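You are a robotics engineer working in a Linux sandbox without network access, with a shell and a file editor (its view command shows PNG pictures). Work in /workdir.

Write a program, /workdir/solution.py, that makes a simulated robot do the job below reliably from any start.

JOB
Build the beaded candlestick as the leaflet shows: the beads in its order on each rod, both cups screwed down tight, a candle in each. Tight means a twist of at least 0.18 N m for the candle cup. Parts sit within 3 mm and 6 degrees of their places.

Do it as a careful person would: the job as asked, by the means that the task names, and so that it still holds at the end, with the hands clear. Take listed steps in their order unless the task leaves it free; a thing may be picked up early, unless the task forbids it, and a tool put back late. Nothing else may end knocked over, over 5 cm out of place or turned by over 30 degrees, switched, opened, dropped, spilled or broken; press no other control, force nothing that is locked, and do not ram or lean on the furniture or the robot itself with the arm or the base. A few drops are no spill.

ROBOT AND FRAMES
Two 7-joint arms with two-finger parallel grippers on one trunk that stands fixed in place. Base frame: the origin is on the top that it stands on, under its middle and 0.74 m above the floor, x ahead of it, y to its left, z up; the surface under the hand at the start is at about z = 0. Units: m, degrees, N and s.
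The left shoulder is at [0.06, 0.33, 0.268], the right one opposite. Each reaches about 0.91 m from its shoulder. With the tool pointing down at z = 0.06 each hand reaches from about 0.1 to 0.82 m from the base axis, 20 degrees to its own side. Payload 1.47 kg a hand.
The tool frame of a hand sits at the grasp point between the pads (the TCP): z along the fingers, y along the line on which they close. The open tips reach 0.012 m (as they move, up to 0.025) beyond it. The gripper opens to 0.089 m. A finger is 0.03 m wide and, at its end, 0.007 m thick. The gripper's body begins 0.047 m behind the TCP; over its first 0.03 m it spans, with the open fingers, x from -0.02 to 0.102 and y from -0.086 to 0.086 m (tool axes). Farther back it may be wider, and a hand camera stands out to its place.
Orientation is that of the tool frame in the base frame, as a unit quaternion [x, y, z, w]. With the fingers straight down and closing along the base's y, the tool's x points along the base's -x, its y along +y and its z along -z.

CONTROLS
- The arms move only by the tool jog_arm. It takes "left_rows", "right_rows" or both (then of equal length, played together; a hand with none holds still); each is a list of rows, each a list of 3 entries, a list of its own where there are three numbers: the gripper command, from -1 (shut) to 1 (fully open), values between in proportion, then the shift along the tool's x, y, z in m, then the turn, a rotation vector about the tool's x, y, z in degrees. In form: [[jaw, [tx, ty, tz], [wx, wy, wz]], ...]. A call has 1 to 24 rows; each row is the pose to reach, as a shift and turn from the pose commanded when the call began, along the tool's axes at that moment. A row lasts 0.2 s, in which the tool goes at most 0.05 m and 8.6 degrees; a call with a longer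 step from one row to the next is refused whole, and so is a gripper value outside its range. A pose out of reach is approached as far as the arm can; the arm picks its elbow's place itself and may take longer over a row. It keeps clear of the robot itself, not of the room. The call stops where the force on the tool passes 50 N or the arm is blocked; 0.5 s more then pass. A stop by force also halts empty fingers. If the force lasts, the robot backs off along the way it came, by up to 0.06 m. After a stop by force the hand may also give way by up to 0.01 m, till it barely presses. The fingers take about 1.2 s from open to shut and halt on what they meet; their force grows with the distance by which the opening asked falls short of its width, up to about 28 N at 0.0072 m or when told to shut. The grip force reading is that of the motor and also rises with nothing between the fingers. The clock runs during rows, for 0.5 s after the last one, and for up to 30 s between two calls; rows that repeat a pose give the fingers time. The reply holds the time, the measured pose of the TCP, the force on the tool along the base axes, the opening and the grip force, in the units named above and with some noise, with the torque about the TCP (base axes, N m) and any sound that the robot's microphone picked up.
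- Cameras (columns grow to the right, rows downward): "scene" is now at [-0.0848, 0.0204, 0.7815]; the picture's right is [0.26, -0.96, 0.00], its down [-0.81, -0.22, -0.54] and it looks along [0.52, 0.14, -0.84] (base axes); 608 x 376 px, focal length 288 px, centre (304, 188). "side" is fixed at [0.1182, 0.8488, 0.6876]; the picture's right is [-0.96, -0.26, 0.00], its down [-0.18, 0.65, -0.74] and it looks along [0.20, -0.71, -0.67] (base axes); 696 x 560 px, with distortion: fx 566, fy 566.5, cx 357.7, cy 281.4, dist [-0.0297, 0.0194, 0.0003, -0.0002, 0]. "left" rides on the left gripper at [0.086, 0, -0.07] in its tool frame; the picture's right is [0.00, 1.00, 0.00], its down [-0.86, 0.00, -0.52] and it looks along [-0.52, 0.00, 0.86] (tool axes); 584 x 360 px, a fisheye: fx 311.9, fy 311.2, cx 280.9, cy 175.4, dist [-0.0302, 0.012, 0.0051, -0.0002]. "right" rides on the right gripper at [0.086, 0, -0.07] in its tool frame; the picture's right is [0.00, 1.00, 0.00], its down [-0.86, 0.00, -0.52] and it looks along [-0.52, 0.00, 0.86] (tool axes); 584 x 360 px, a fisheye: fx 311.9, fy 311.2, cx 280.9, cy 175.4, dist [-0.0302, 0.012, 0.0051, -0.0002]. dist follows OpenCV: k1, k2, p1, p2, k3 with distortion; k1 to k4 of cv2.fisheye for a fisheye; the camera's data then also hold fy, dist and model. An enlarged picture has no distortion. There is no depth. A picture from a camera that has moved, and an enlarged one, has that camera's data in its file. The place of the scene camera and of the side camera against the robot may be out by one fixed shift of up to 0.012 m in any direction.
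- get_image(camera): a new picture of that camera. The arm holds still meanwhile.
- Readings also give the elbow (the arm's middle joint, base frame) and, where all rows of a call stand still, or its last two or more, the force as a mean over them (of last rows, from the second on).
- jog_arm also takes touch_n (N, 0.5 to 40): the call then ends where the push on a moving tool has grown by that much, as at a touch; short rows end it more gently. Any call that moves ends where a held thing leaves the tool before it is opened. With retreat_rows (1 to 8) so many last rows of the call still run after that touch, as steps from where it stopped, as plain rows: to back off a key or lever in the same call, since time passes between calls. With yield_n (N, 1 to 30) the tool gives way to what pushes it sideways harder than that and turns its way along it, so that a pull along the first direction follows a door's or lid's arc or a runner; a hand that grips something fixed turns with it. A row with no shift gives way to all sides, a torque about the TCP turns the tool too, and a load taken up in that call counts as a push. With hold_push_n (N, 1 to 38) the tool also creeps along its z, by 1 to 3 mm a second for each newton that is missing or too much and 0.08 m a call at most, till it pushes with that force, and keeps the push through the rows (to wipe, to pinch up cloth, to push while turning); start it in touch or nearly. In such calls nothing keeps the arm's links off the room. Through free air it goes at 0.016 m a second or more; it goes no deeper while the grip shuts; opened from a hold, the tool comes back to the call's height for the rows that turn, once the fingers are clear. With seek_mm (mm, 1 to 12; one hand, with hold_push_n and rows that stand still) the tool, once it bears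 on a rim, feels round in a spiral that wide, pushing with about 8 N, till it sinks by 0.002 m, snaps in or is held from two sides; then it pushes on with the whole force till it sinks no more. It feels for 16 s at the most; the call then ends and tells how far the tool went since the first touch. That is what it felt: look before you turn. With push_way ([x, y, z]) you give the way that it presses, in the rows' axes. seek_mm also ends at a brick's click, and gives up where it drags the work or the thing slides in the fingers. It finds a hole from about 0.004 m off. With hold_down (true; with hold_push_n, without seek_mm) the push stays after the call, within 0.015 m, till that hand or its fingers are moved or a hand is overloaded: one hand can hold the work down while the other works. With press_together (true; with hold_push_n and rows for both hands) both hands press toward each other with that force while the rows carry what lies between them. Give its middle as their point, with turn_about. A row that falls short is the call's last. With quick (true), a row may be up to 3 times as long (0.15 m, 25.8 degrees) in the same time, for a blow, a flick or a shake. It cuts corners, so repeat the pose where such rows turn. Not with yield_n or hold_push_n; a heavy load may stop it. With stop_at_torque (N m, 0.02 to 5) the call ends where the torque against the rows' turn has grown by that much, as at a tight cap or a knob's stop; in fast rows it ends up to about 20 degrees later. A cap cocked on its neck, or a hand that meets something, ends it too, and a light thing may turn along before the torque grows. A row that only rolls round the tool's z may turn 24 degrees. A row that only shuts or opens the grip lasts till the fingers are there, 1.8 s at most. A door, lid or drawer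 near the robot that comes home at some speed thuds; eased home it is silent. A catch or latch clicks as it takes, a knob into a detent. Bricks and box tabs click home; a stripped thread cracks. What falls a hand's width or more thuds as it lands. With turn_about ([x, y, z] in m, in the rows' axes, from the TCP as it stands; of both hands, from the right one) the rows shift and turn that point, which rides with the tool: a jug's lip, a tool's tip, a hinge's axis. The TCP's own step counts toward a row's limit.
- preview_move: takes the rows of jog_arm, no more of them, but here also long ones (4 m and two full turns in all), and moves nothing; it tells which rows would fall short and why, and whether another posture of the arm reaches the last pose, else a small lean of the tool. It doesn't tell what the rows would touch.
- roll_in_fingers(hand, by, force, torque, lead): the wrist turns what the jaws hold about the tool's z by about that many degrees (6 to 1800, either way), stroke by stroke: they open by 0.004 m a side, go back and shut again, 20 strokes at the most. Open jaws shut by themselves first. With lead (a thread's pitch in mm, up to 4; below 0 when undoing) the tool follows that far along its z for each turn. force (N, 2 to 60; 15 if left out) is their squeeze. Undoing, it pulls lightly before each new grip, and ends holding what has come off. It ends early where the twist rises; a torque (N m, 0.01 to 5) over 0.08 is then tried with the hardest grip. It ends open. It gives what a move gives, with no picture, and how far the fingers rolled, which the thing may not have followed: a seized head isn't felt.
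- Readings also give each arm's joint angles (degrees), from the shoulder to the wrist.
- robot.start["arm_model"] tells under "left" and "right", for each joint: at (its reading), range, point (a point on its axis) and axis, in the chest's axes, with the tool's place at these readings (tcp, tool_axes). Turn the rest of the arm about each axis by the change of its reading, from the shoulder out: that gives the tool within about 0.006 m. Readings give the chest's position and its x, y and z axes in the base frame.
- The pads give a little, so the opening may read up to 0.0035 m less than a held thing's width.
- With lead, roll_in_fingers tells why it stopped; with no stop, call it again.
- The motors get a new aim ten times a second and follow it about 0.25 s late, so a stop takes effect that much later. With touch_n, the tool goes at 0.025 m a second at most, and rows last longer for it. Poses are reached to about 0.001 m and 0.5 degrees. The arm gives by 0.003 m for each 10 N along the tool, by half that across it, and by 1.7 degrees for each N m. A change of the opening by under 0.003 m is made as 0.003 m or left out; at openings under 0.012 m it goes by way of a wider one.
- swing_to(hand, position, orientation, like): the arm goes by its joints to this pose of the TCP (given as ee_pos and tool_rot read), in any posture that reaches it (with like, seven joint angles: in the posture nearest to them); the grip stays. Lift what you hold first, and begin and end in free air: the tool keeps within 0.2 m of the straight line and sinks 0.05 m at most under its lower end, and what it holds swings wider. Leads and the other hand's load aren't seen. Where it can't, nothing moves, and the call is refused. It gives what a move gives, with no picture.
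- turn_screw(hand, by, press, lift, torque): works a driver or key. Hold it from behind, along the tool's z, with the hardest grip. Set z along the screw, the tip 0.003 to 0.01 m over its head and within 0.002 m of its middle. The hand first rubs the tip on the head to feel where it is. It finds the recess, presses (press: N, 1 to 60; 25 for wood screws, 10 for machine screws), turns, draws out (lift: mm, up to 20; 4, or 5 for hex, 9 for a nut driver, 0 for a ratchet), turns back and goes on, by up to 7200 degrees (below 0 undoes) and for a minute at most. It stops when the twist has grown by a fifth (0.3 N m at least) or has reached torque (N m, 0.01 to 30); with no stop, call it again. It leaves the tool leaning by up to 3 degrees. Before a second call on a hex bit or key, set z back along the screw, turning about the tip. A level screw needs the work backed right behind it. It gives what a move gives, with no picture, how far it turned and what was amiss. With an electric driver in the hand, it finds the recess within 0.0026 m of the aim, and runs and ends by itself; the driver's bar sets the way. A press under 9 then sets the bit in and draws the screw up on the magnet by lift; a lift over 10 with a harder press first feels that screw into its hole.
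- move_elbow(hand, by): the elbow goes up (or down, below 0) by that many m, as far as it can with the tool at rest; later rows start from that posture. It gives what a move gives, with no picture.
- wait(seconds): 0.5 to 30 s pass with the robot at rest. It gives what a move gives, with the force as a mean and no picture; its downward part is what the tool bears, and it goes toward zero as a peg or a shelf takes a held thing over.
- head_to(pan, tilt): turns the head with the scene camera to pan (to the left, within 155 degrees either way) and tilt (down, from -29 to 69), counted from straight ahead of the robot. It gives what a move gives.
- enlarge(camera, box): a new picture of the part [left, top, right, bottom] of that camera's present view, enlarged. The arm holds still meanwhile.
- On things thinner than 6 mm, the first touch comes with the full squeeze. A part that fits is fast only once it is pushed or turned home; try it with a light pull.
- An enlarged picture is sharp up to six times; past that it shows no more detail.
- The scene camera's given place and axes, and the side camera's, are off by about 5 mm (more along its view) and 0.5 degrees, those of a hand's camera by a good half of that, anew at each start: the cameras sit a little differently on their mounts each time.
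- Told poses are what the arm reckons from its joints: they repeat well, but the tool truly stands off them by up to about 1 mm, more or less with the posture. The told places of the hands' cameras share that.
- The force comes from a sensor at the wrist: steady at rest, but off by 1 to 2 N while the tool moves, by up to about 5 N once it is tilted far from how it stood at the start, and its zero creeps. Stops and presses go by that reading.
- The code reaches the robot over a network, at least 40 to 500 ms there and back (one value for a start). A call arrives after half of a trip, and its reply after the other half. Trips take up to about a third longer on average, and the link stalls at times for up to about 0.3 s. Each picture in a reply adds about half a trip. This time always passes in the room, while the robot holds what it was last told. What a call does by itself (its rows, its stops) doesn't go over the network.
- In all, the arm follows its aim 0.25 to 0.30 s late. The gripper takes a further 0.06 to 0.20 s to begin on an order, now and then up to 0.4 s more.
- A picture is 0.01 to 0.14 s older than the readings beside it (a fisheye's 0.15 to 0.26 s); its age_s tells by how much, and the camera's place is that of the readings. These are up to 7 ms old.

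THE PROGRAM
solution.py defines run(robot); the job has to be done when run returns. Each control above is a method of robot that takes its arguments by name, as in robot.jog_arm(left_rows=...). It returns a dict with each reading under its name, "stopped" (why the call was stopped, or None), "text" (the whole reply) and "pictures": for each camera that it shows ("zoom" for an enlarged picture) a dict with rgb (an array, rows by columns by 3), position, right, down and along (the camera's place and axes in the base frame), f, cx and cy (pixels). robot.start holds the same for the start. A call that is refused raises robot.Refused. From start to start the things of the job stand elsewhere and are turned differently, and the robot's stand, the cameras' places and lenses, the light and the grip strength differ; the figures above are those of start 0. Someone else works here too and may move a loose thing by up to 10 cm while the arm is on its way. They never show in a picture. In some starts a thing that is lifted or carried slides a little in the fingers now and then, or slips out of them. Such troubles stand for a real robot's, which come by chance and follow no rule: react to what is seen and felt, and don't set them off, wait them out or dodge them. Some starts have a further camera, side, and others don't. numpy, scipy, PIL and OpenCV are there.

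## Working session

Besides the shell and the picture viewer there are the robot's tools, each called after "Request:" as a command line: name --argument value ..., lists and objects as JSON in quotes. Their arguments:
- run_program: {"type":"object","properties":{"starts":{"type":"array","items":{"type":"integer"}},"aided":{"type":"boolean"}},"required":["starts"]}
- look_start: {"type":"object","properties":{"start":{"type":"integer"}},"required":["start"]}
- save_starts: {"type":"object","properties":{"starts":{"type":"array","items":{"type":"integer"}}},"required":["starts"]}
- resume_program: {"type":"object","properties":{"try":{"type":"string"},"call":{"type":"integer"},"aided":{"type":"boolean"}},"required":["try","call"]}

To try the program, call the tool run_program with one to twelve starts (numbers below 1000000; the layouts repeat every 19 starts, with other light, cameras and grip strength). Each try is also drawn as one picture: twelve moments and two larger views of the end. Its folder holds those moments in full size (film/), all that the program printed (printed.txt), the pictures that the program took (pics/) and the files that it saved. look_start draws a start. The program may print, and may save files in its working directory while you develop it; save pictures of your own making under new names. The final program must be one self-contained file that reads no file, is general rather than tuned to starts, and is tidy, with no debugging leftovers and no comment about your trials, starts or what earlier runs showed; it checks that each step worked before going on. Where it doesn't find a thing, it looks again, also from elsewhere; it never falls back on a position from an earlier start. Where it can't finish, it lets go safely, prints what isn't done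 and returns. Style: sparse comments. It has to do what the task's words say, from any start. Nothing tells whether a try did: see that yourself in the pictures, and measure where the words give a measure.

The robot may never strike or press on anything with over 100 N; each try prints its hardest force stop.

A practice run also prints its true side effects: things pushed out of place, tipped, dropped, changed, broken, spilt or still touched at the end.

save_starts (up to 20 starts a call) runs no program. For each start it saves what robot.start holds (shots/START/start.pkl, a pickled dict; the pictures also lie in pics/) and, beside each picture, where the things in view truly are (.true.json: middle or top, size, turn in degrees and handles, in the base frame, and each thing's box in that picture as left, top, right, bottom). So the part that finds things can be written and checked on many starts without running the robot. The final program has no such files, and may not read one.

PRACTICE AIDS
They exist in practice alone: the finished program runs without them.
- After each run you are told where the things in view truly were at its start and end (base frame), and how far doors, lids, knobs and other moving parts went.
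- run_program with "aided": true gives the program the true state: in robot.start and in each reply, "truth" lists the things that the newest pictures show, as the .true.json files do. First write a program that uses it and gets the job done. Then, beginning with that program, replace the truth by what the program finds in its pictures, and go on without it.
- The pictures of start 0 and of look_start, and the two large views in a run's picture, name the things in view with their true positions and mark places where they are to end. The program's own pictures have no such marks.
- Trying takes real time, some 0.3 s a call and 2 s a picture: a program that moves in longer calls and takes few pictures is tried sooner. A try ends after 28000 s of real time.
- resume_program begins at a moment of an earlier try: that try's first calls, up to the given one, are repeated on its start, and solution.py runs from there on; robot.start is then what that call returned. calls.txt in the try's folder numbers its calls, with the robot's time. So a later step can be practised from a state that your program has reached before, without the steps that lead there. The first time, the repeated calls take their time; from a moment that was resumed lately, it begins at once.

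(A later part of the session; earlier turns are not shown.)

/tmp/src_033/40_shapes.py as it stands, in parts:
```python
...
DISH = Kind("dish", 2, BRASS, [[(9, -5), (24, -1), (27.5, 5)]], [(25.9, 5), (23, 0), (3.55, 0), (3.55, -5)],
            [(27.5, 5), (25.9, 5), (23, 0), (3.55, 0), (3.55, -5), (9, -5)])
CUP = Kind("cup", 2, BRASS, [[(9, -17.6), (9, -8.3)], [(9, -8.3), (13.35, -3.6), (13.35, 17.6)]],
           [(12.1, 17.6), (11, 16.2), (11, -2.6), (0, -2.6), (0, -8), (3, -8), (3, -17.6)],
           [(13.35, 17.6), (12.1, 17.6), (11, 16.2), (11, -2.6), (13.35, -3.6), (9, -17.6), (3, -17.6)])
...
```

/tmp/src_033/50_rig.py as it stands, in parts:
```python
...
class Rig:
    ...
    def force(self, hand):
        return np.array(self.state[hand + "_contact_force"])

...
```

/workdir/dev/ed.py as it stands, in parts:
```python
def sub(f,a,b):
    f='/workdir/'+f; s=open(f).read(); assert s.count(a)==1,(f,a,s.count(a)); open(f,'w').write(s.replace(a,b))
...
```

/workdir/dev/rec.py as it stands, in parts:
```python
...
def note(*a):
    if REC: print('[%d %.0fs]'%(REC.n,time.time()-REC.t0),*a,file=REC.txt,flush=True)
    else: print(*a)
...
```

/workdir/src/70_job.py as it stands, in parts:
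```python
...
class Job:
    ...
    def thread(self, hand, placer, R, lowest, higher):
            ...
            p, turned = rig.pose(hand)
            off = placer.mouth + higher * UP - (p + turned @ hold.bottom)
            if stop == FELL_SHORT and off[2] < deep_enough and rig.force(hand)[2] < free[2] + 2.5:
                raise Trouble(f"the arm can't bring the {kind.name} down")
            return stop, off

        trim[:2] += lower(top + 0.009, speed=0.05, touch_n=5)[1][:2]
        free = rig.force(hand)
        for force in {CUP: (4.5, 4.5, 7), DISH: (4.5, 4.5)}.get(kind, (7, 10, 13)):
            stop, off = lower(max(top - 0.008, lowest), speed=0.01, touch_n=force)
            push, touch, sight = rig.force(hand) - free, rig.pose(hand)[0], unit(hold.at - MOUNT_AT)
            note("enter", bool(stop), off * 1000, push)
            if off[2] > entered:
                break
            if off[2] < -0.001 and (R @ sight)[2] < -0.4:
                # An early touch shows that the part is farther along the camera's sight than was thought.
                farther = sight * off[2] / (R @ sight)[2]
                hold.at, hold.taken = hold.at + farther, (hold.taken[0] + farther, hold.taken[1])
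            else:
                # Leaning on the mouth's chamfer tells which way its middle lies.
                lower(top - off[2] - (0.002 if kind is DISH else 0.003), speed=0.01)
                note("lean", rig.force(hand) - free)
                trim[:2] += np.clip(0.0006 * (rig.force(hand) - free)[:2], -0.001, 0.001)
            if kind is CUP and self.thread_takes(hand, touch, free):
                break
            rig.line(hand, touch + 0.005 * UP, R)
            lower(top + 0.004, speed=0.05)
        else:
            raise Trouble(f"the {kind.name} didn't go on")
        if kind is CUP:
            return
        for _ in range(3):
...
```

```bash
cd /workdir; python3 - <<'E'
import sys; sys.path.insert(0,'dev')
from ed import *
sub('src/70_job.py','''{CUP: (4.5, 4.5, 7), DISH: (4.5, 4.5)}.get(kind, (7, 10, 13))''','''{CUP: (4.5, 4.5, 7), DISH: (4.5, 4.5, 6)}.get(kind, (7, 10, 13))''')
sub('src/70_job.py','''                note("lean", rig.force(hand) - free)
                trim[:2] += np.clip(0.0006 * (rig.force(hand) - free)[:2], -0.001, 0.001)
''','''                lean = rig.force(hand) - free
                note("lean", lean)
                trim[:2] += np.clip(0.0006 * lean[:2], -0.001, 0.001)
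                if kind is not CUP and lean[2] < 1.5:
                    continue
''')
E
cp -r src /tmp/src_036; dev/build.sh; cat src/00_head.py src/10_kin.py src/20_space.py
```

```text
import copy
import math
import re
from collections import namedtuple
from contextlib import suppress
from functools import cache, reduce
from itertools import product

import cv2
import numpy as np
from scipy.spatial.transform import Rotation

# ---------------------------------------------------------------- arm geometry

SHOULDER = {"left": np.array([0.06, 0.33, 0.268]), "right": np.array([0.06, -0.33, 0.268])}
JOINT_SIGN = {"left": np.array([-1, 1, -1, 1, -1, 1, -1]), "right": np.ones(7)}
JOINT_LOW = np.radians([-175, -116, -175, -3, -175, -95, -175])
JOINT_HIGH = np.radians([175, 118, 175, 181, 175, 178, 175])
EASY_LOW = np.radians([-166, -66, -85, 25, -76, 18, -170])
EASY_HIGH = np.radians([166, 85, 85, 166, 76, 165, 170])
# With the upper arm farther back than this, swing_to may choose another posture than the one asked for.
ELBOW_BACK, SHOULDER_BACK = -0.12, math.radians(-46)
REST = {"left": np.radians([38, -39, -60, 116, -17, 98, 20]), "right": np.radians([-20, -40, 26, 137, -2, 87, -66])}
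UPPER_ARM = np.array([0.0525, 0, 0.293])
FOREARM = np.array([-0.0775, 0, 0.3425])
WRIST = np.array([-0.076, 0, 0.247])
HALF_TURN = np.diag([-1.0, -1.0, 1.0])
UP = np.array([0.0, 0.0, 1.0])


def unit(v):
    v = np.asarray(v, float)
    return v / np.maximum(np.linalg.norm(v, axis=-1, keepdims=True), 1e-12)


def angle_between(a, b):
    return np.degrees(np.arccos(np.clip((a * b).sum(-1), -1, 1)))


def about(axis, angle):
    c, s = np.cos(angle), np.sin(angle)
    i, j = (axis + 1) % 3, (axis + 2) % 3
    R = np.zeros(np.shape(angle) + (3, 3))
    R[..., axis, axis] = 1
    R[..., i, i], R[..., j, j], R[..., j, i], R[..., i, j] = c, c, s, -s
    return R


def frame_on(axis):
    """Axes whose z is the given one."""
    x = unit(np.cross(axis, (0.31, 0.95, 0.07)))
    return np.stack([x, np.cross(axis, x), axis], -1)


def tool_down(yaw, tilt=0.0):
    """Fingers down, the camera looking toward yaw; a tilt above zero lowers the camera."""
    return about(2, np.radians(yaw)) @ np.diag([-1.0, 1.0, -1.0]) @ about(1, -np.radians(tilt))


def link_frames(hand, q):
    """Origins and axes of links 1 to 6 and of the tool, for postures q (n by 7, radians)."""
    q = np.atleast_2d(q) * JOINT_SIGN[hand]
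    R = [about(2, q[:, 0])]
    for k in range(1, 7):
        R.append(R[-1] @ about(1 if k % 2 else 2, q[:, k]))
    shoulder = np.broadcast_to(SHOULDER[hand], (len(q), 3))
    elbow = shoulder + R[2] @ UPPER_ARM
    wrist = elbow + R[3] @ FOREARM
    R[6] = R[6] @ HALF_TURN
    return [shoulder, shoulder, elbow, elbow, wrist, wrist, wrist + R[5] @ WRIST], R


def postures(hand, p, R, step=4.0):
    """The easy postures that reach a tool pose, sampled along the last joint."""
    q7 = np.tile(np.radians(np.arange(-174, 174.1, step)), 2)
    side = np.repeat([1, -1], len(q7) // 2)
    R6 = R @ HALF_TURN @ about(2, -q7)
    d = p - R6 @ WRIST - SHOULDER[hand]
    a, b = np.linalg.norm(UPPER_ARM), np.linalg.norm(FOREARM)
    bend = ((d * d).sum(1) - a * a - b * b) / (2 * a * b)
    q4 = math.atan2(UPPER_ARM[0], UPPER_ARM[2]) - math.atan2(FOREARM[0], FOREARM[2]) + np.arccos(np.clip(bend, -1, 1))
    fold = about(1, q4)
    w = unit(UPPER_ARM + fold @ FOREARM)
    along = (fold[:, :, 2] * w).sum(1)
    e = fold[:, :, 2] - along[:, None] * w
    d, y6 = unit(d), R6[:, :, 1]
    y_along = (y6 * d).sum(1)
    e1 = y6 - y_along[:, None] * d
    c = -along * y_along / np.maximum(np.linalg.norm(e, axis=1) * np.linalg.norm(e1, axis=1), 1e-9)
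    valid = (np.abs(bend) < 1) & (np.abs(c) < 1)
    c, e, e1 = np.clip(c, -1, 1), unit(e), unit(e1)
    f = c[:, None] * e1 + (side * np.sqrt(1 - c * c))[:, None] * np.cross(d, e1)
    R3 = np.stack([d, f, np.cross(d, f)], 2) @ np.stack([w, e, np.cross(w, e)], 1)
    M = (R3 @ fold).transpose(0, 2, 1) @ R6
    q5, q6 = np.arctan2(-M[:, 0, 1], M[:, 1, 1]), np.arctan2(-M[:, 2, 0], M[:, 2, 2])
    found = []
    for s in (1, -1):
        q1 = np.arctan2(s * R3[:, 1, 2], s * R3[:, 0, 2])
        q3 = np.arctan2(s * R3[:, 2, 1], -s * R3[:, 2, 0])
        q2 = s * np.arccos(np.clip(R3[:, 2, 2], -1, 1))
        found.append(np.stack([q1, q2, q3, q4, q5, q6, q7], 1)[valid])
    q = np.concatenate(found) * JOINT_SIGN[hand]
    return q[((q > EASY_LOW) & (q < EASY_HIGH)).all(1)]


# ---------------------------------------------------------------- free space

# link, x, y, z, radius; the left arm mirrors y
LINK_BALLS = np.array([
    (0, 0, 0, -0.07, 0.05), (0, 0, 0, 0, 0.052),
    (1, 0, 0.075, 0, 0.05), (1, 0, 0.08, 0.06, 0.05), (1, 0, 0.07, 0.12, 0.052), (1, 0, 0, 0.14, 0.05),
    (2, -0.0525, 0, -0.10, 0.048), (2, -0.035, 0.015, -0.06, 0.048), (2, 0, 0.045, 0, 0.048), (2, 0, 0, 0, 0.046),
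    (3, 0, -0.05, 0, 0.054), (3, -0.04, -0.06, 0.02, 0.046), (3, -0.0775, -0.04, 0.05, 0.048),
    (3, -0.0775, 0, 0.11, 0.046), (3, -0.0775, 0, 0.17, 0.046),
    (4, 0, 0, -0.13, 0.044), (4, 0, -0.04, -0.09, 0.04), (4, 0, -0.065, -0.045, 0.04), (4, 0, -0.06, 0, 0.043),
    (5, 0, 0, 0, 0.043), (5, -0.076, 0, -0.012, 0.046), (5, -0.076, 0, 0.045, 0.041), (5, -0.035, 0, 0.02, 0.04),
])
BALL_LINK = LINK_BALLS[:, 0].astype(int)
TRUNK_BALLS = np.array(
    [(0.06, y, z, 0.051) for y in (0.33, -0.33) for z in np.arange(0.02, 0.19, 0.027)]
    + [(0.06 + 0.054 * math.cos(a), y + 0.054 * math.sin(a), 0.002, 0.011)
       for y in (0.33, -0.33) for a in np.arange(0, 6.28, 0.2)]
    + [(-0.02, 0.33, 0.04, 0.04), (-0.02, -0.33, 0.04, 0.04)]
    + [(0, 0, 0.01, 0.048), (0, 0, 0.045, 0.05), (0.02, 0, 0.1, 0.04), (-0.03, 0, 0.1, 0.04), (-0.09, 0, 0.1, 0.04)]
    + [(-0.02 - 0.16 * (z - 0.1), 0, z, 0.035) for z in np.arange(0.14, 0.75, 0.04)]
    + [(-0.1, 0, 0.8, 0.09)])
CORNERS = np.array([(x, y, z) for x in (-1, 1) for y in (-1, 1) for z in (-1, 1)], float)
FULL_OPEN = 0.089
PAD_HALF = 0.016


def tip_reach(width):
    """How far the finger tips stand beyond the TCP at an opening."""
    return math.sqrt(0.055 ** 2 - ((width - 0.018) / 2) ** 2) - 0.0299


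def hand_boxes(width, shut_to=None):
    """Middles and half sizes of boxes round the hand; the first two are the pads, swept down to shut_to."""
    inner = width if shut_to is None else shut_to
    tip, back, w = max(tip_reach(width), tip_reach(inner)), tip_reach(width), width / 2
    finger = [
        (-PAD_HALF, PAD_HALF, inner / 2, w + 0.007, back - 0.042, tip),
        (-0.0095, 0.0095, inner / 2 + 0.007, w + 0.0145, back - 0.052, tip - 0.008),
        (-0.014, 0.014, min(inner / 2 + 0.002, 0.014), w + 0.016, -0.05, tip - 0.041),
        (-0.008, 0.008, inner / 2 + 0.012, w + 0.032, back - 0.075, tip - 0.051),
        (-0.008, 0.008, 0.045, min(w + 0.051, 0.087), back - 0.1, tip - 0.062),
    ]
    boxes = [(x0, x1, s * y0, s * y1, z0, z1) for x0, x1, y0, y1, z0, z1 in finger for s in (1, -1)] + [
        (-0.026, 0.026, -0.051, 0.051, -0.08, -0.047), (-0.036, 0.036, -0.05, 0.05, -0.18, -0.08),
        (-0.054, -0.026, -0.016, 0.016, -0.114, -0.077), (0.073, 0.107, -0.021, 0.021, -0.094, -0.058),
        (0.03, 0.08, -0.008, 0.008, -0.12, -0.078),
    ]
    boxes = np.array(boxes).reshape(-1, 3, 2)
    return boxes.mean(2), np.abs(boxes[..., 1] - boxes[..., 0]) / 2


# The robot's own guard halts a hand well short of the shoulder posts: rings of balls (x, radius, ball, height).
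GUARD_RINGS = ([(0.075, 0.0722, 0.004, 0.04)] + [(0.075, 0.0715, 0.016, z) for z in (0.055, 0.07, 0.085)]
               + [(0.065, 0.07, 0.023, z) for z in (0.1, 0.125, 0.15, 0.175)])
GUARDED_POSTS = np.array([(x + (r - ball) * math.cos(a), y + (r - ball) * math.sin(a), z, ball)
                          for (x, r, ball, z), y in product(GUARD_RINGS, (0.33, -0.33)) for a in np.arange(-2.1, 2.11, 14 * ball)])
FEET = np.array([(0.06, 0.33, 0), (0.06, -0.33, 0), (-0.03, 0, 0)])


def as_balls(points, radius):
    return np.column_stack([points, np.full(len(points), radius)])


def box_corners(boxes):
    return (boxes[0][:, None] + CORNERS * boxes[1][:, None]).reshape(-1, 3)


def box_distance(coordinates, middle, half):
    """Signed distance to a box; the coordinates run along the first axis."""
    d = [np.abs(c - m) - h for c, m, h in zip(coordinates, middle, half)]
    return np.sqrt(sum(np.maximum(v, 0) ** 2 for v in d)) + np.minimum(reduce(np.maximum, d), 0)


def boxes_to_balls(p, R, boxes, balls):
    """Least gap between the hand's boxes at n poses and balls (m by 4, or n by m by 4)."""
    gap = np.full(len(p), 1.0)
    if balls.shape[-2]:
        local = np.ascontiguousarray(np.moveaxis((balls[..., :3] - p[:, None]) @ R, -1, 0), np.float32)
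        distance = reduce(np.minimum, (box_distance(local, *box) for box in zip(*np.float32(boxes))))
        gap = (distance - balls[..., 3]).min(1)
    return gap


def ball_gaps(a, b):
    """Least gap between two sets of balls, for each of n postures."""
    if not b.shape[-2]:
        return np.full(len(a), 1.0)
    d = np.sqrt(sum((a[:, :, None, k] - b[..., None, :, k]) ** 2 for k in range(3)))
    return (d - a[:, :, None, 3] - b[..., None, :, 3]).min((1, 2))


def arm_balls(hand, origins, axes):
    centres = LINK_BALLS[:, 1:4] * (1, 1 if hand == "right" else -1, 1)
    at = np.stack([origins[k] + axes[k] @ c for k, c in zip(BALL_LINK, centres)], 1)
    return np.concatenate([at, np.broadcast_to(LINK_BALLS[:, 4:], at.shape[:2] + (1,))], 2)


def whole_arm_balls(hand, q, width):
    origins, axes = link_frames(hand, q)
    local = [(0, 0, z, 0.052) for z in (-0.08, -0.12, -0.16)] + [(0.09, 0, -0.076, 0.03), (0.055, 0, -0.1, 0.02)]
    for s in (1, -1):
        local += [(0, s * (width / 2 + 0.005), z, 0.022) for z in (0.008, -0.02)] + [(0, s * 0.058, -0.06, 0.032)]
    local = np.array(local)
    hand_balls = np.column_stack([origins[6][0] + local[:, :3] @ axes[6][0].T, local[:, 3]])
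    return np.vstack([arm_balls(hand, origins, axes)[0], hand_balls])


class Slab:
    """A flat box on the table: a parts board or the candlestick's base plate."""

    def __init__(self, middle, yaw, half, top):
        self.middle, self.yaw, self.half, self.top = np.array(middle, float), yaw, np.array(half, float), top

    def local(self, points):
        return (points[..., :2] - self.middle) @ about(2, self.yaw)[:2, :2]

    def world(self, xy, z):
        xy = self.middle + np.asarray(xy) @ about(2, self.yaw)[:2, :2].T
        return np.concatenate([xy, np.full(xy.shape[:-1] + (1,), z)], -1)

    def outside(self, points):
        return box_distance(np.moveaxis(self.local(points), -1, 0), (0, 0), self.half)

    def gap(self, points, wider=0.0):
        a, b = self.outside(points) - wider, points[..., 2] - self.top
        return np.hypot(np.maximum(a, 0), np.maximum(b, 0)) + np.minimum(np.maximum(a, b), 0)

    def rim(self, spacing):
        """Points along the top's edges, and the edges' directions."""
        corners = self.world(self.half * [(1, 1), (-1, 1), (-1, -1), (1, -1)], self.top)
        points, ways = [], []
        for a, b in zip(corners, np.roll(corners, -1, 0)):
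            t = np.linspace(0, 1, int(np.linalg.norm(b - a) / spacing) + 1, endpoint=False)[:, None]
            points.append(a + t * (b - a))
            ways.append(unit(b - a) + 0 * t)
        return np.vstack(points), np.vstack(ways)


class Room:
    """The walls, the shelf over the back of the table and the leaflet's stand, placed by its front edge's middle."""

    SHELF_DEPTH, SHELF_Z = 0.265, 0.645
    LEAFLET_HALF, LEAFLET_RISE = 0.209, np.array([0.152, 0, 0.268])

    def __init__(self, side_wall, back_wall, leaflet, leaflet_yaw=0.0):
        self.side_wall, self.back_wall = side_wall, back_wall
        self.leaflet, self.leaflet_yaw = np.array(leaflet), leaflet_yaw

    def leaflet_gap(self, points):
        x, y, z = np.moveaxis((points - self.leaflet) @ about(2, self.leaflet_yaw), -1, 0)
        back, _, up = unit(self.LEAFLET_RISE)
        return np.maximum(np.maximum(z * back - x * up, z - self.LEAFLET_RISE[2]), np.abs(y) - self.LEAFLET_HALF)

    def gap(self, points):
        x, y, z = np.moveaxis(points, -1, 0)
        shelf = np.maximum(self.back_wall - self.SHELF_DEPTH - x, self.SHELF_Z - z)
        brackets = np.maximum(self.back_wall - 0.04 - x, 0.45 - z)
        far_end = np.maximum(self.side_wall + 1.25 - y, z - 0.12)
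        return np.minimum.reduce([y - self.side_wall, self.back_wall - x, shelf, brackets, far_end,
                                  self.leaflet_gap(points)])


class Space:
    """What one arm has to keep clear of."""

    def __init__(self, hand, room, slabs, things, other_arm):
        self.hand, self.room, self.slabs, self.things = hand, room, slabs, things
        self.robot = np.vstack([TRUNK_BALLS, other_arm])
        self.solid = np.vstack([things, self.robot + (0, 0, 0, 0.006)])
        self.guarded = np.vstack([GUARDED_POSTS, other_arm + (0, 0, 0, 0.02)])
        own = np.hypot(*(self.robot[:, :2] - SHOULDER[hand][:2]).T) < 0.09
        self.foreign = self.robot[~(own & (self.robot[:, 2] < 0.2))]
        tall = things[things[:, 2] + things[:, 3] > 0.05]
        self.tall = tall[np.unique(np.round(tall[:, :3] / 0.012), axis=0, return_index=True)[1]]

    def ground_gap(self, points):
        return np.min([points[..., 2]] + [slab.gap(points, 0.0015) for slab in self.slabs], 0)

    def hand_gap(self, p, R, boxes, sink=0.0):
        """Gap between the hand at n poses and everything but its own arm; the ground counts as lower by sink."""
        corners = p[:, None] + box_corners(boxes) @ np.swapaxes(R, -1, -2)
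        gap = np.minimum(self.ground_gap(corners) + sink, self.room.gap(corners) - 0.005).min(1)
        low, high, R = corners.min(1), corners.max(1), np.broadcast_to(R, (len(p), 3, 3))
        for start, (balls, spare) in product(range(0, len(p), 24), ((self.solid, 0), (self.guarded, 0.007))):
            part, reach = slice(start, start + 24), balls[:, 3:] + 0.03
            near = ((balls[:, :3] + reach > low[part].min(0)) & (balls[:, :3] - reach < high[part].max(0))).all(1)
            apart = boxes_to_balls(p[part], R[part], boxes, balls[near])
            gap[part] = np.minimum(gap[part], apart + spare * np.sign(apart))
        return np.minimum(gap, 0.03)

    def arm_gap(self, q, boxes):
        """Gap between the links at n postures and everything, the arm's own hand included."""
        origins, axes = link_frames(self.hand, q)
        balls = arm_balls(self.hand, origins, axes)
        moving, far = balls[:, BALL_LINK >= 1], balls[:, BALL_LINK >= 3]
        # Near the ends of their ranges the last joint and the elbow make the robot shift the elbow by itself.
        drift = 0.09 * np.maximum(np.abs(q[:, 6]) - 2.6, 0) + 0.11 * np.maximum(q[:, 3] - 2.84, 0)
        walls = (self.room.gap(moving[..., :3]) - moving[..., 3]).min(1) - drift - 0.015
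        return np.minimum.reduce([
            walls, (moving[..., 2] - moving[..., 3]).min(1) - 0.05,
            ball_gaps(moving, self.foreign) - 0.01, ball_gaps(far, self.robot), ball_gaps(far, self.tall) - 0.015,
            ball_gaps(balls[:, BALL_LINK >= 4], balls[:, BALL_LINK <= 1]),
            boxes_to_balls(origins[6], axes[6], boxes, balls[:, BALL_LINK <= 3]) - 0.014])

    def path_gaps(self, q, boxes, headroom):
        """For n postures, the gaps of the links to the room and to all else, of the hand, and of both to the headroom."""
        origins, axes = link_frames(self.hand, q)
        balls = arm_balls(self.hand, origins, axes)
        return np.column_stack([
            (self.room.gap(balls[..., :3]) - balls[..., 3]).min(1) - 0.01,
            self.arm_gap(q, boxes) + 0.008, self.hand_gap(origins[6], axes[6], boxes),
            np.minimum(boxes_to_balls(origins[6], axes[6], boxes, headroom), ball_gaps(balls[:, BALL_LINK >= 3], headroom))])


def jacobian(hand, q):
    origins, axes = link_frames(hand, q)
    spin = np.stack([axes[k][:, :, 1 if k % 2 else 2] for k in range(7)], 1) * JOINT_SIGN[hand][:, None]
    lever = origins[6][:, None] - np.stack(origins, 1)
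    return np.concatenate([np.cross(spin, lever), 0.3 * spin], 2).transpose(0, 2, 1), origins[6], axes[6]


def follow_line(space, q, p, R, boxes):
    """The posture in which a straight move of the tool to p, R ends, and the share of the way that the arm has clear."""
    _, (p0,), (R0,) = jacobian(space.hand, q)
    turn = Rotation.from_matrix(R @ R0.T).as_rotvec()
    steps = int(max(np.linalg.norm(p - p0) / 0.015, np.linalg.norm(turn) / 0.1)) + 1
    path = [q]
    for t in np.arange(1, steps + 1) / steps:
        aim = Rotation.from_rotvec(turn * t).as_matrix() @ R0
        for _ in range(2):
            (J,), (at,), (axes,) = jacobian(space.hand, q)
            error = np.r_[p0 + t * (p - p0) - at, 0.3 * Rotation.from_matrix(aim @ axes.T).as_rotvec()]
            q = q + J.T @ np.linalg.solve(J @ J.T + 1e-5 * np.eye(6), error)
        if np.abs(error).max() > 0.003 or (q < JOINT_LOW + 0.07).any() or (q > JOINT_HIGH - 0.07).any():
            break
        path.append(q)
    gap = space.arm_gap(np.array(path), boxes)
    last = np.cumprod(gap > min(0.003, gap[0] - 0.001)).sum() - 1
    return path[last], last / steps


def ranked_postures(space, p, R, boxes, near):
    """A few clear and unlike postures for a tool pose with their costs, the best first."""
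    q = postures(space.hand, p, R, 6.0)
    elbow = link_frames(space.hand, q)[0][2]
    behind = 30 * np.maximum(ELBOW_BACK - elbow[:, 0], 0) + 40 * np.maximum(SHOULDER_BACK - q[:, 1], 0) ** 2
    q, behind = q[elbow[:, 2] > 0.3], behind[elbow[:, 2] > 0.3]
    if not len(q):
        return q, np.zeros(0)
    slack = np.minimum(q - EASY_LOW, EASY_HIGH - q)
    agility = np.linalg.svd(jacobian(space.hand, q)[0], compute_uv=False)[:, -1]
    cost = (np.abs(q - near) @ (0.15, 0.15, 0.15, 0.1, 0.12, 0.1, 0.05) + 0.15 * np.abs(q[:, [2, 4]]).sum(1)
            + 2 * np.maximum(0.25 - slack, 0).sum(1) + np.maximum(np.abs(q[:, 6]) - 2.5, 0)
            + 20 * np.maximum(0.07 - agility, 0) + behind)
    order = np.argsort(cost)[:60]
    order = order[agility[order] > 0.025]
    q, cost = q[order], cost[order]
    if not len(q):
        return q, cost
    gap = space.arm_gap(q, boxes)
    cost = cost + 30 * np.maximum(0.03 - gap, 0)
    order = []
    for i in np.argsort(cost):
        if gap[i] > 0.004 and len(order) < 6 and (np.abs(q[order] - q[i]).max(1) > 0.25).all():
            order.append(i)
    return q[order], cost[order]


def joint_route(space, headroom, start, goal, boxes, rng):
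    """Postures from start to goal that are joined by clear straight lines of the joints, or None."""
    ends = space.path_gaps(np.array([start, goal]), boxes, headroom)

    def clear(a, b):
        q = np.linspace(a, b, int(np.abs(b - a).max() / 0.06) + 2)
        apart = np.abs(q[:, None] - (start, goal)).max(2, keepdims=True)
        need = np.minimum((ends - 0.002 + 0.03 * apart).min(1), 0.022)
        return all((space.path_gaps(q[i::4], boxes, headroom) >= need[i::4]).all() for i in range(min(4, len(q))))

    if clear(start, goal):
        return [start, goal]
    trees = [[(start, None)], [(goal, None)]]
    for attempt in range(500):
        grow, other = trees[attempt % 2], trees[1 - attempt % 2]
        spread = min(0.25 + attempt / 120, 1.3)
        aim = np.clip(start + rng.random() * (goal - start) + rng.normal(0, spread, 7), EASY_LOW, EASY_HIGH)
        aim[1] = max(aim[1], SHOULDER_BACK - 0.0005 * max(attempt - 250, 0))
        parent = min(grow, key=lambda node: np.linalg.norm(node[0] - aim))
        aim = parent[0] + (aim - parent[0]) * min(1, 1.0 / np.abs(aim - parent[0]).max())
        origins = link_frames(space.hand, aim)[0]
        if origins[6][0, 2] > 0.55 or origins[2][0, 0] < ELBOW_BACK - 0.0001 * attempt or not clear(parent[0], aim):
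            continue
        grow.append((aim, parent))
        link = min(other, key=lambda node: np.linalg.norm(node[0] - aim))
        if clear(aim, link[0]):
            route = []
            for node in (grow[-1], link) if attempt % 2 == 0 else (link, grow[-1]):
                route.reverse()
                while node:
                    route.append(node[0])
                    node = node[1]
            short = [0]
            while short[-1] < len(route) - 1:
                i = short[-1]
                short.append(next(j for j in range(len(route) - 1, i, -1) if j == i + 1 or clear(route[i], route[j])))
            return [route[i] for i in short]
    return None
```

Request:
run_program --starts '[49,50,52,62,55,59,70,67,73]' --aided true

```text
start 49: the program ran to its end; ended at 2227 s after 776 calls; force stops 0; side effects: none; picture: runs/036_start49/film.png
truly, at the start (base frame, m): candlestick base middle [0.341, 0.145, 0.086], turned 36.0 degrees; spacer bead middle [0.32, 0.382, 0.015], turned 5.0 degrees; round bead middle [0.283, -0.049, 0.021], turned -88.0 degrees; disc bead middle [0.433, 0.333, 0.015], turned -16.0 degrees; barrel bead middle [0.287, -0.163, 0.023], turned -88.0 degrees; disc bead middle [0.239, 0.333, 0.012], turned 82.0 degrees; round bead middle [0.369, -0.184, 0.021], turned -70.0 degrees; small bead middle [0.434, 0.378, 0.019], turned 18.0 degrees; spacer bead middle [0.425, -0.099, 0.015], turned -121.0 degrees; drip dish middle [0.259, 0.41, 0.014], turned -130.0 degrees; beeswax candle middle [0.401, 0.5, 0.047], turned -2.0 degrees; spacer bead middle [0.387, 0.439, 0.015], turned 112.0 degrees; barrel bead middle [0.368, -0.093, 0.023], turned -164.0 degrees; disc bead middle [0.38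, 0.34, 0.015], turned 170.0 degrees; small bead middle [0.285, 0.28, 0.019], turned -90.0 degrees; round bead middle [0.345, 0.28, 0.021], turned -90.0 degrees
truly, at the end (base frame, m): candlestick base middle [0.341, 0.153, 0.086], turned 36.0 degrees; spacer bead middle [0.301, 0.123, 0.023], turned -122.0 degrees; round bead middle [0.3, 0.123, 0.041], turned -150.0 degrees; disc bead middle [0.382, 0.182, 0.063], turned 38.0 degrees; barrel bead middle [0.382, 0.182, 0.043], turned -106.0 degrees; disc bead middle [0.301, 0.124, 0.099], turned 176.0 degrees; round bead middle [0.382, 0.182, 0.1], turned -42.0 degrees; small bead middle [0.3, 0.124, 0.138], turned -31.0 degrees; spacer bead middle [0.3, 0.124, 0.154], turned -108.0 degrees; drip dish middle [0.3, 0.124, 0.165], turned 148.0 degrees; beeswax candle middle [0.301, 0.124, 0.216], turned -66.0 degrees; spacer bead middle [0.381, 0.182, 0.023], turned 129.0 degrees; barrel bead middle [0.3, 0.124, 0.079], turned 159.0 degrees; disc bead middle [0.3, 0.123, 0.059], turned 139.0 degrees; small bead middle [0.381, 0.182, 0.078], turned -129.0 degrees; round bead middle [0.3, 0.124, 0.117], turned -100.0 degrees
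tall rod: done
short rod: done
calls 776 t 2227.2 real 2274

start 50: the program ran to its end; ended at 2029 s after 757 calls; force stops 0; side effects: none; picture: runs/036_start50/film.png
truly, at the start (base frame, m): candlestick base middle [0.33, 0.14, 0.086], turned 44.0 degrees; spacer bead middle [0.366, 0.545, 0.015], turned -171.0 degrees; round bead middle [0.285, -0.012, 0.021], turned -89.0 degrees; disc bead middle [0.446, 0.472, 0.011], turned -39.0 degrees; barrel bead middle [0.354, -0.101, 0.023], turned 96.0 degrees; disc bead middle [0.242, 0.383, 0.011], turned -38.0 degrees; round bead middle [0.405, -0.087, 0.021], turned 150.0 degrees; small bead middle [0.285, 0.388, 0.019], turned 10.0 degrees; spacer bead middle [0.364, -0.149, 0.015], turned 85.0 degrees; drip dish middle [0.287, 0.518, 0.014], turned -90.0 degrees; beeswax candle middle [0.425, 0.381, 0.047], turned -17.0 degrees; spacer bead middle [0.237, 0.444, 0.009], turned -103.0 degrees; barrel bead middle [0.292, -0.086, 0.023], turned 161.0 degrees; disc bead middle [0.375, 0.45, 0.015], turned -42.0 degrees; small bead middle [0.354, 0.345, 0.019], turned 167.0 degrees; round bead middle [0.383, 0.261, 0.012], turned 72.0 degrees
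truly, at the end (base frame, m): candlestick base middle [0.33, 0.146, 0.086], turned 42.0 degrees; spacer bead middle [0.293, 0.112, 0.154], turned 120.0 degrees; round bead middle [0.367, 0.18, 0.1], turned -74.0 degrees; disc bead middle [0.293, 0.112, 0.099], turned 153.0 degrees; barrel bead middle [0.293, 0.112, 0.079], turned 162.0 degrees; disc bead middle [0.293, 0.112, 0.059], turned 170.0 degrees; round bead middle [0.293, 0.111, 0.041], turned -122.0 degrees; small bead middle [0.367, 0.18, 0.078], turned -17.0 degrees; spacer bead middle [0.366, 0.179, 0.118], turned 119.0 degrees; drip dish middle [0.367, 0.179, 0.129], turned 178.0 degrees; beeswax candle middle [0.366, 0.18, 0.18], turned -47.0 degrees; spacer bead middle [0.293, 0.112, 0.023], turned -50.0 degrees; barrel bead middle [0.367, 0.18, 0.043], turned -129.0 degrees; disc bead middle [0.367, 0.18, 0.063], turned -118.0 degrees; small bead middle [0.292, 0.112, 0.138], turned 127.0 degrees; round bead middle [0.293, 0.112, 0.117], turned 38.0 degrees
tall rod: done
short rod: done
calls 757 t 2029.2 real 1995

start 52: the program ran to its end; ended at 2239 s after 782 calls; force stops 0; side effects: none; picture: runs/036_start52/film.png
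truly, at the start (base frame, m): candlestick base middle [0.216, 0.155, 0.086], turned 121.0 degrees; spacer bead middle [0.264, 0.383, 0.015], turned 76.0 degrees; round bead middle [0.285, -0.027, 0.021], turned -45.0 degrees; disc bead middle [0.347, 0.468, 0.015], turned 125.0 degrees; barrel bead middle [0.206, -0.051, 0.023], turned 43.0 degrees; disc bead middle [0.31, 0.401, 0.015], turned -176.0 degrees; round bead middle [0.337, -0.258, 0.013], turned 4.0 degrees; small bead middle [0.348, 0.307, 0.019], turned 101.0 degrees; spacer bead middle [0.367, -0.054, 0.015], turned -37.0 degrees; drip dish middle [0.2, 0.568, 0.011], turned -164.0 degrees; beeswax candle middle [0.357, 0.55, 0.047], turned 176.0 degrees; spacer bead middle [0.42, 0.545, 0.006], turned -27.0 degrees; barrel bead middle [0.275, -0.098, 0.023], turned 7.0 degrees; disc bead middle [0.364, 0.364, 0.015], turned -146.0 degrees; small bead middle [0.15, 0.308, 0.011], turned 108.0 degrees; round bead middle [0.26, 0.284, 0.012], turned -48.0 degrees
truly, at the end (base frame, m): candlestick base middle [0.217, 0.161, 0.086], turned 119.0 degrees; spacer bead middle [0.193, 0.205, 0.118], turned 64.0 degrees; round bead middle [0.241, 0.117, 0.041], turned -61.0 degrees; disc bead middle [0.241, 0.117, 0.059], turned 57.0 degrees; barrel bead middle [0.242, 0.117, 0.079], turned 41.0 degrees; disc bead middle [0.193, 0.205, 0.063], turned 123.0 degrees; round bead middle [0.241, 0.118, 0.117], turned -32.0 degrees; small bead middle [0.193, 0.204, 0.078], turned 119.0 degrees; spacer bead middle [0.193, 0.205, 0.023], turned -12.0 degrees; drip dish middle [0.193, 0.205, 0.129], turned -180.0 degrees; beeswax candle middle [0.193, 0.205, 0.18], turned 129.0 degrees; spacer bead middle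 [0.241, 0.117, 0.023], turned -62.0 degrees; barrel bead middle [0.193, 0.205, 0.043], turned 0.0 degrees; disc bead middle [0.242, 0.117, 0.099], turned -175.0 degrees; small bead middle [0.241, 0.117, 0.138], turned -77.0 degrees; round bead middle [0.193, 0.205, 0.1], turned -98.0 degrees
tall rod: done
short rod: done
calls 782 t 2239.0 real 2370

start 62: the program ran to its end; ended at 2470 s after 901 calls; force stops 0; side effects: none; picture: runs/036_start62/film.png
truly, at the start (base frame, m): candlestick base middle [0.245, 0.08, 0.086], turned 161.0 degrees; spacer bead middle [0.141, 0.278, 0.01], turned 73.0 degrees; round bead middle [0.161, -0.087, 0.021], turned -46.0 degrees; disc bead middle [0.243, 0.354, 0.015], turned -64.0 degrees; barrel bead middle [0.145, -0.136, 0.023], turned -38.0 degrees; disc bead middle [0.298, 0.517, 0.011], turned 93.0 degrees; round bead middle [0.254, -0.268, 0.021], turned -67.0 degrees; small bead middle [0.293, 0.389, 0.019], turned 106.0 degrees; spacer bead middle [0.332, 0.001, 0.006], turned -70.0 degrees; drip dish middle [0.187, 0.468, 0.014], turned -90.0 degrees; beeswax candle middle [0.192, 0.302, 0.047], turned -26.0 degrees; spacer bead middle [0.139, 0.403, 0.01], turned -76.0 degrees; barrel bead middle [0.147, -0.026, 0.023], turned 93.0 degrees; disc bead middle [0.322, 0.346, 0.015], turned -28.0 degrees; small bead middle [0.164, 0.221, 0.01], turned 8.0 degrees; round bead middle [0.232, 0.229, 0.012], turned 167.0 degrees
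truly, at the end (base frame, m): candlestick base middle [0.247, 0.086, 0.086], turned 160.0 degrees; spacer bead middle [0.294, 0.068, 0.154], turned 51.0 degrees; round bead middle [0.294, 0.068, 0.041], turned 106.0 degrees; disc bead middle [0.293, 0.068, 0.099], turned -60.0 degrees; barrel bead middle [0.2, 0.103, 0.043], turned -15.0 degrees; disc bead middle [0.2, 0.103, 0.063], turned -1.0 degrees; round bead middle [0.294, 0.068, 0.117], turned -10.0 degrees; small bead middle [0.2, 0.103, 0.078], turned 53.0 degrees; spacer bead middle [0.294, 0.069, 0.023], turned -63.0 degrees; drip dish middle [0.199, 0.103, 0.129], turned -156.0 degrees; beeswax candle middle [0.294, 0.069, 0.216], turned 36.0 degrees; spacer bead middle [0.2, 0.103, 0.023], turned -158.0 degrees; barrel bead middle [0.294, 0.069, 0.079], turned 79.0 degrees; disc bead middle [0.294, 0.068, 0.059], turned -35.0 degrees; small bead middle [0.295, 0.069, 0.138], turned -31.0 degrees; round bead middle [0.2, 0.103, 0.1], turned -125.0 degrees
tall rod: done
short rod: done
calls 901 t 2470.2 real 2205

start 55: the program ran to its end; ended at 2179 s after 821 calls; force stops 0; side effects: none; picture: runs/036_start55/film.png
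truly, at the start (base frame, m): candlestick base middle [0.354, 0.16, 0.086], turned 127.0 degrees; spacer bead middle [0.256, 0.44, 0.015], turned -55.0 degrees; round bead middle [0.259, -0.068, 0.021], turned -47.0 degrees; disc bead middle [0.408, 0.303, 0.015], turned -77.0 degrees; barrel bead middle [0.285, -0.114, 0.023], turned -90.0 degrees; disc bead middle [0.447, 0.54, 0.011], turned -155.0 degrees; round bead middle [0.371, -0.188, 0.021], turned 64.0 degrees; small bead middle [0.333, 0.358, 0.019], turned 97.0 degrees; spacer bead middle [0.436, -0.029, 0.015], turned 25.0 degrees; drip dish middle [0.287, 0.518, 0.014], turned -90.0 degrees; beeswax candle middle [0.418, 0.411, 0.047], turned 68.0 degrees; spacer bead middle [0.408, 0.373, 0.015], turned 172.0 degrees; barrel bead middle [0.322, -0.105, 0.023], turned 95.0 degrees; disc bead middle [0.35, 0.424, 0.015], turned 45.0 degrees; small bead middle [0.267, 0.305, 0.019], turned -17.0 degrees; round bead middle [0.353, 0.246, 0.014], turned 44.0 degrees
truly, at the end (base frame, m): candlestick base middle [0.354, 0.157, 0.086], turned 125.0 degrees; spacer bead middle [0.326, 0.198, 0.118], turned -115.0 degrees; round bead middle [0.382, 0.116, 0.041], turned -167.0 degrees; disc bead middle [0.383, 0.115, 0.059], turned -110.0 degrees; barrel bead middle [0.325, 0.197, 0.043], turned -73.0 degrees; disc bead middle [0.383, 0.116, 0.099], turned 60.0 degrees; round bead middle [0.325, 0.197, 0.1], turned 124.0 degrees; small bead middle [0.325, 0.198, 0.078], turned 80.0 degrees; spacer bead middle [0.326, 0.198, 0.023], turned 43.0 degrees; drip dish middle [0.382, 0.115, 0.165], turned 160.0 degrees; beeswax candle middle [0.382, 0.116, 0.216], turned 48.0 degrees; spacer bead middle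 [0.383, 0.115, 0.154], turned 119.0 degrees; barrel bead middle [0.383, 0.116, 0.079], turned 156.0 degrees; disc bead middle [0.325, 0.198, 0.063], turned 8.0 degrees; small bead middle [0.382, 0.116, 0.138], turned -21.0 degrees; round bead middle [0.382, 0.116, 0.117], turned -13.0 degrees
tall rod: done
short rod: done
calls 821 t 2179.1 real 2060

start 59: the program ran to its end; ended at 1806 s after 666 calls; force stops 0; side effects: none; picture: runs/036_start59/film.png
truly, at the start (base frame, m): candlestick base middle [0.222, 0.17, 0.086], turned 172.0 degrees; spacer bead middle [0.247, 0.462, 0.015], turned -17.0 degrees; round bead middle [0.235, 0.02, 0.021], turned 176.0 degrees; disc bead middle [0.312, 0.53, 0.015], turned -149.0 degrees; barrel bead middle [0.225, -0.083, 0.023], turned 12.0 degrees; disc bead middle [0.351, 0.371, 0.015], turned 167.0 degrees; round bead middle [0.372, -0.137, 0.021], turned 43.0 degrees; small bead middle [0.355, 0.482, 0.019], turned 8.0 degrees; spacer bead middle [0.321, -0.228, 0.015], turned -155.0 degrees; drip dish middle [0.224, 0.541, 0.014], turned -57.0 degrees; beeswax candle middle [0.202, 0.415, 0.047], turned -85.0 degrees; spacer bead middle [0.371, 0.302, 0.015], turned 96.0 degrees; barrel bead middle [0.224, -0.029, 0.023], turned 53.0 degrees; disc bead middle [0.296, 0.443, 0.015], turned -126.0 degrees; small bead middle [0.316, 0.268, 0.01], turned -40.0 degrees; round bead middle [0.295, 0.33, 0.021], turned -90.0 degrees
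truly, at the end (base frame, m): candlestick base middle [0.218, 0.172, 0.086], turned 174.0 degrees; spacer bead middle [0.268, 0.167, 0.154], turned -91.0 degrees; round bead middle [0.168, 0.177, 0.1], turned -136.0 degrees; disc bead middle [0.169, 0.178, 0.063], turned -138.0 degrees; barrel bead middle [0.169, 0.177, 0.043], turned -93.0 degrees; disc bead middle [0.268, 0.167, 0.099], turned 139.0 degrees; round bead middle [0.268, 0.167, 0.117], turned 89.0 degrees; small bead middle [0.268, 0.167, 0.138], turned -49.0 degrees; spacer bead middle [0.168, 0.178, 0.023], turned -91.0 degrees; drip dish middle [0.169, 0.177, 0.129], turned -164.0 degrees; beeswax candle middle [0.168, 0.177, 0.18], turned -77.0 degrees; spacer bead middle [0.267, 0.167, 0.023], turned 85.0 degrees; barrel bead middle [0.268, 0.167, 0.079], turned 46.0 degrees; disc bead middle [0.267, 0.166, 0.059], turned 148.0 degrees; small bead middle [0.169, 0.178, 0.078], turned -8.0 degrees; round bead middle [0.267, 0.166, 0.041], turned -140.0 degrees
tall rod: done
short rod: done
calls 666 t 1806.3 real 2009

start 70: the program ran to its end; ended at 2538 s after 865 calls; force stops 0; side effects: none; picture: runs/036_start70/film.png
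truly, at the start (base frame, m): candlestick base middle [0.216, 0.163, 0.086], turned -57.0 degrees; spacer bead middle [0.26, 0.459, 0.015], turned 116.0 degrees; round bead middle [0.205, -0.091, 0.021], turned -158.0 degrees; disc bead middle [0.397, 0.431, 0.011], turned 122.0 degrees; barrel bead middle [0.306, -0.065, 0.023], turned -106.0 degrees; disc bead middle [0.189, 0.378, 0.012], turned 109.0 degrees; round bead middle [0.415, -0.106, 0.013], turned 84.0 degrees; small bead middle [0.351, 0.369, 0.019], turned -156.0 degrees; spacer bead middle [0.385, -0.06, 0.015], turned 166.0 degrees; drip dish middle [0.203, 0.534, 0.014], turned 70.0 degrees; beeswax candle middle [0.348, 0.461, 0.047], turned 175.0 degrees; spacer bead middle [0.333, 0.272, 0.006], turned -86.0 degrees; barrel bead middle [0.254, -0.072, 0.023], turned -126.0 degrees; disc bead middle [0.295, 0.387, 0.015], turned -90.0 degrees; small bead middle [0.326, 0.133, 0.01], turned -84.0 degrees; round bead middle [0.211, 0.274, 0.013], turned 2.0 degrees
truly, at the end (base frame, m): candlestick base middle [0.214, 0.163, 0.086], turned -56.0 degrees; spacer bead middle [0.187, 0.204, 0.023], turned 56.0 degrees; round bead middle [0.186, 0.204, 0.041], turned 112.0 degrees; disc bead middle [0.186, 0.204, 0.099], turned -131.0 degrees; barrel bead middle [0.242, 0.121, 0.043], turned -39.0 degrees; disc bead middle [0.186, 0.204, 0.059], turned -113.0 degrees; round bead middle [0.186, 0.204, 0.117], turned -45.0 degrees; small bead middle [0.243, 0.122, 0.078], turned 175.0 degrees; spacer bead middle [0.186, 0.204, 0.154], turned -138.0 degrees; drip dish middle [0.186, 0.204, 0.165], turned 7.0 degrees; beeswax candle middle [0.186, 0.204, 0.216], turned 170.0 degrees; spacer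 bead middle [0.242, 0.121, 0.023], turned -118.0 degrees; barrel bead middle [0.186, 0.204, 0.079], turned -45.0 degrees; disc bead middle [0.242, 0.121, 0.063], turned -167.0 degrees; small bead middle [0.186, 0.204, 0.138], turned -84.0 degrees; round bead middle [0.242, 0.121, 0.1], turned 104.0 degrees
tall rod: done
short rod: done
calls 865 t 2538.2 real 2356

start 67: the program ran to its end; ended at 2079 s after 688 calls; force stops 0; side effects: none; picture: runs/036_start67/film.png
truly, at the start (base frame, m): candlestick base middle [0.231, 0.085, 0.086], turned -154.0 degrees; spacer bead middle [0.249, 0.378, 0.015], turned 108.0 degrees; round bead middle [0.16, -0.058, 0.021], turned 25.0 degrees; disc bead middle [0.309, 0.418, 0.015], turned -18.0 degrees; barrel bead middle [0.206, -0.102, 0.023], turned -13.0 degrees; disc bead middle [0.331, 0.329, 0.015], turned -177.0 degrees; round bead middle [0.332, -0.141, 0.021], turned 18.0 degrees; small bead middle [0.314, 0.258, 0.019], turned -6.0 degrees; spacer bead middle [0.304, -0.093, 0.015], turned -41.0 degrees; drip dish middle [0.187, 0.468, 0.014], turned -90.0 degrees; beeswax candle middle [0.204, 0.344, 0.047], turned -75.0 degrees; spacer bead middle [0.293, 0.375, 0.015], turned -122.0 degrees; barrel bead middle [0.245, -0.107, 0.023], turned -90.0 degrees; disc bead middle [0.143, 0.379, 0.011], turned -60.0 degrees; small bead middle [0.172, 0.295, 0.019], turned -67.0 degrees; round bead middle [0.221, 0.163, 0.012], turned 92.0 degrees
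truly, at the end (base frame, m): candlestick base middle [0.232, 0.091, 0.086], turned -153.0 degrees; spacer bead middle [0.277, 0.113, 0.154], turned 55.0 degrees; round bead middle [0.277, 0.114, 0.117], turned 49.0 degrees; disc bead middle [0.277, 0.114, 0.059], turned -57.0 degrees; barrel bead middle [0.188, 0.068, 0.043], turned -49.0 degrees; disc bead middle [0.187, 0.069, 0.063], turned 162.0 degrees; round bead middle [0.187, 0.068, 0.1], turned 104.0 degrees; small bead middle [0.187, 0.069, 0.078], turned -54.0 degrees; spacer bead middle [0.277, 0.114, 0.023], turned -4.0 degrees; drip dish middle [0.188, 0.069, 0.129], turned 142.0 degrees; beeswax candle middle [0.188, 0.068, 0.18], turned -81.0 degrees; spacer bead middle [0.188, 0.068, 0.023], turned -169.0 degrees; barrel bead middle [0.277, 0.114, 0.079], turned -67.0 degrees; disc bead middle [0.276, 0.114, 0.099], turned -37.0 degrees; small bead middle [0.276, 0.114, 0.138], turned -2.0 degrees; round bead middle [0.277, 0.114, 0.041], turned 102.0 degrees
tall rod: done
short rod: done
calls 688 t 2078.6 real 2345

start 73: the program ran to its end; ended at 1843 s after 682 calls; force stops 0; side effects: none; picture: runs/036_start73/film.png
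truly, at the start (base frame, m): candlestick base middle [0.181, 0.145, 0.086], turned 2.0 degrees; spacer bead middle [0.222, 0.514, 0.015], turned -6.0 degrees; round bead middle [0.164, -0.031, 0.021], turned 139.0 degrees; disc bead middle [0.292, 0.566, 0.011], turned -179.0 degrees; barrel bead middle [0.192, -0.09, 0.023], turned -134.0 degrees; disc bead middle [0.198, 0.404, 0.015], turned 46.0 degrees; round bead middle [0.388, -0.139, 0.012], turned 20.0 degrees; small bead middle [0.285, 0.357, 0.019], turned 165.0 degrees; spacer bead middle [0.305, 0.0, 0.015], turned -90.0 degrees; drip dish middle [0.158, 0.525, 0.014], turned -144.0 degrees; beeswax candle middle [0.244, 0.611, 0.011], turned -180.0 degrees; spacer bead middle [0.175, 0.353, 0.015], turned 140.0 degrees; barrel bead middle [0.153, 0.014, 0.023], turned 85.0 degrees; disc bead middle [0.319, 0.476, 0.015], turned 115.0 degrees; small bead middle [0.206, 0.309, 0.019], turned 179.0 degrees; round bead middle [0.245, 0.33, 0.021], turned -90.0 degrees
truly, at the end (base frame, m): candlestick base middle [0.178, 0.142, 0.086], turned 2.0 degrees; spacer bead middle [0.228, 0.144, 0.118], turned -101.0 degrees; round bead middle [0.129, 0.14, 0.117], turned 132.0 degrees; disc bead middle [0.129, 0.141, 0.059], turned -107.0 degrees; barrel bead middle [0.228, 0.144, 0.043], turned -142.0 degrees; disc bead middle [0.128, 0.14, 0.099], turned -57.0 degrees; round bead middle [0.128, 0.14, 0.041], turned 53.0 degrees; small bead middle [0.228, 0.144, 0.078], turned 109.0 degrees; spacer bead middle [0.128, 0.141, 0.023], turned -36.0 degrees; drip dish middle [0.228, 0.144, 0.129], turned 91.0 degrees; beeswax candle middle [0.128, 0.14, 0.216], turned 146.0 degrees; spacer bead middle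 [0.129, 0.14, 0.154], turned -166.0 degrees; barrel bead middle [0.128, 0.14, 0.079], turned 51.0 degrees; disc bead middle [0.228, 0.145, 0.063], turned 57.0 degrees; small bead middle [0.128, 0.14, 0.138], turned -146.0 degrees; round bead middle [0.228, 0.144, 0.1], turned -89.0 degrees
tall rod: done
short rod: done
calls 682 t 1843.2 real 2061
```

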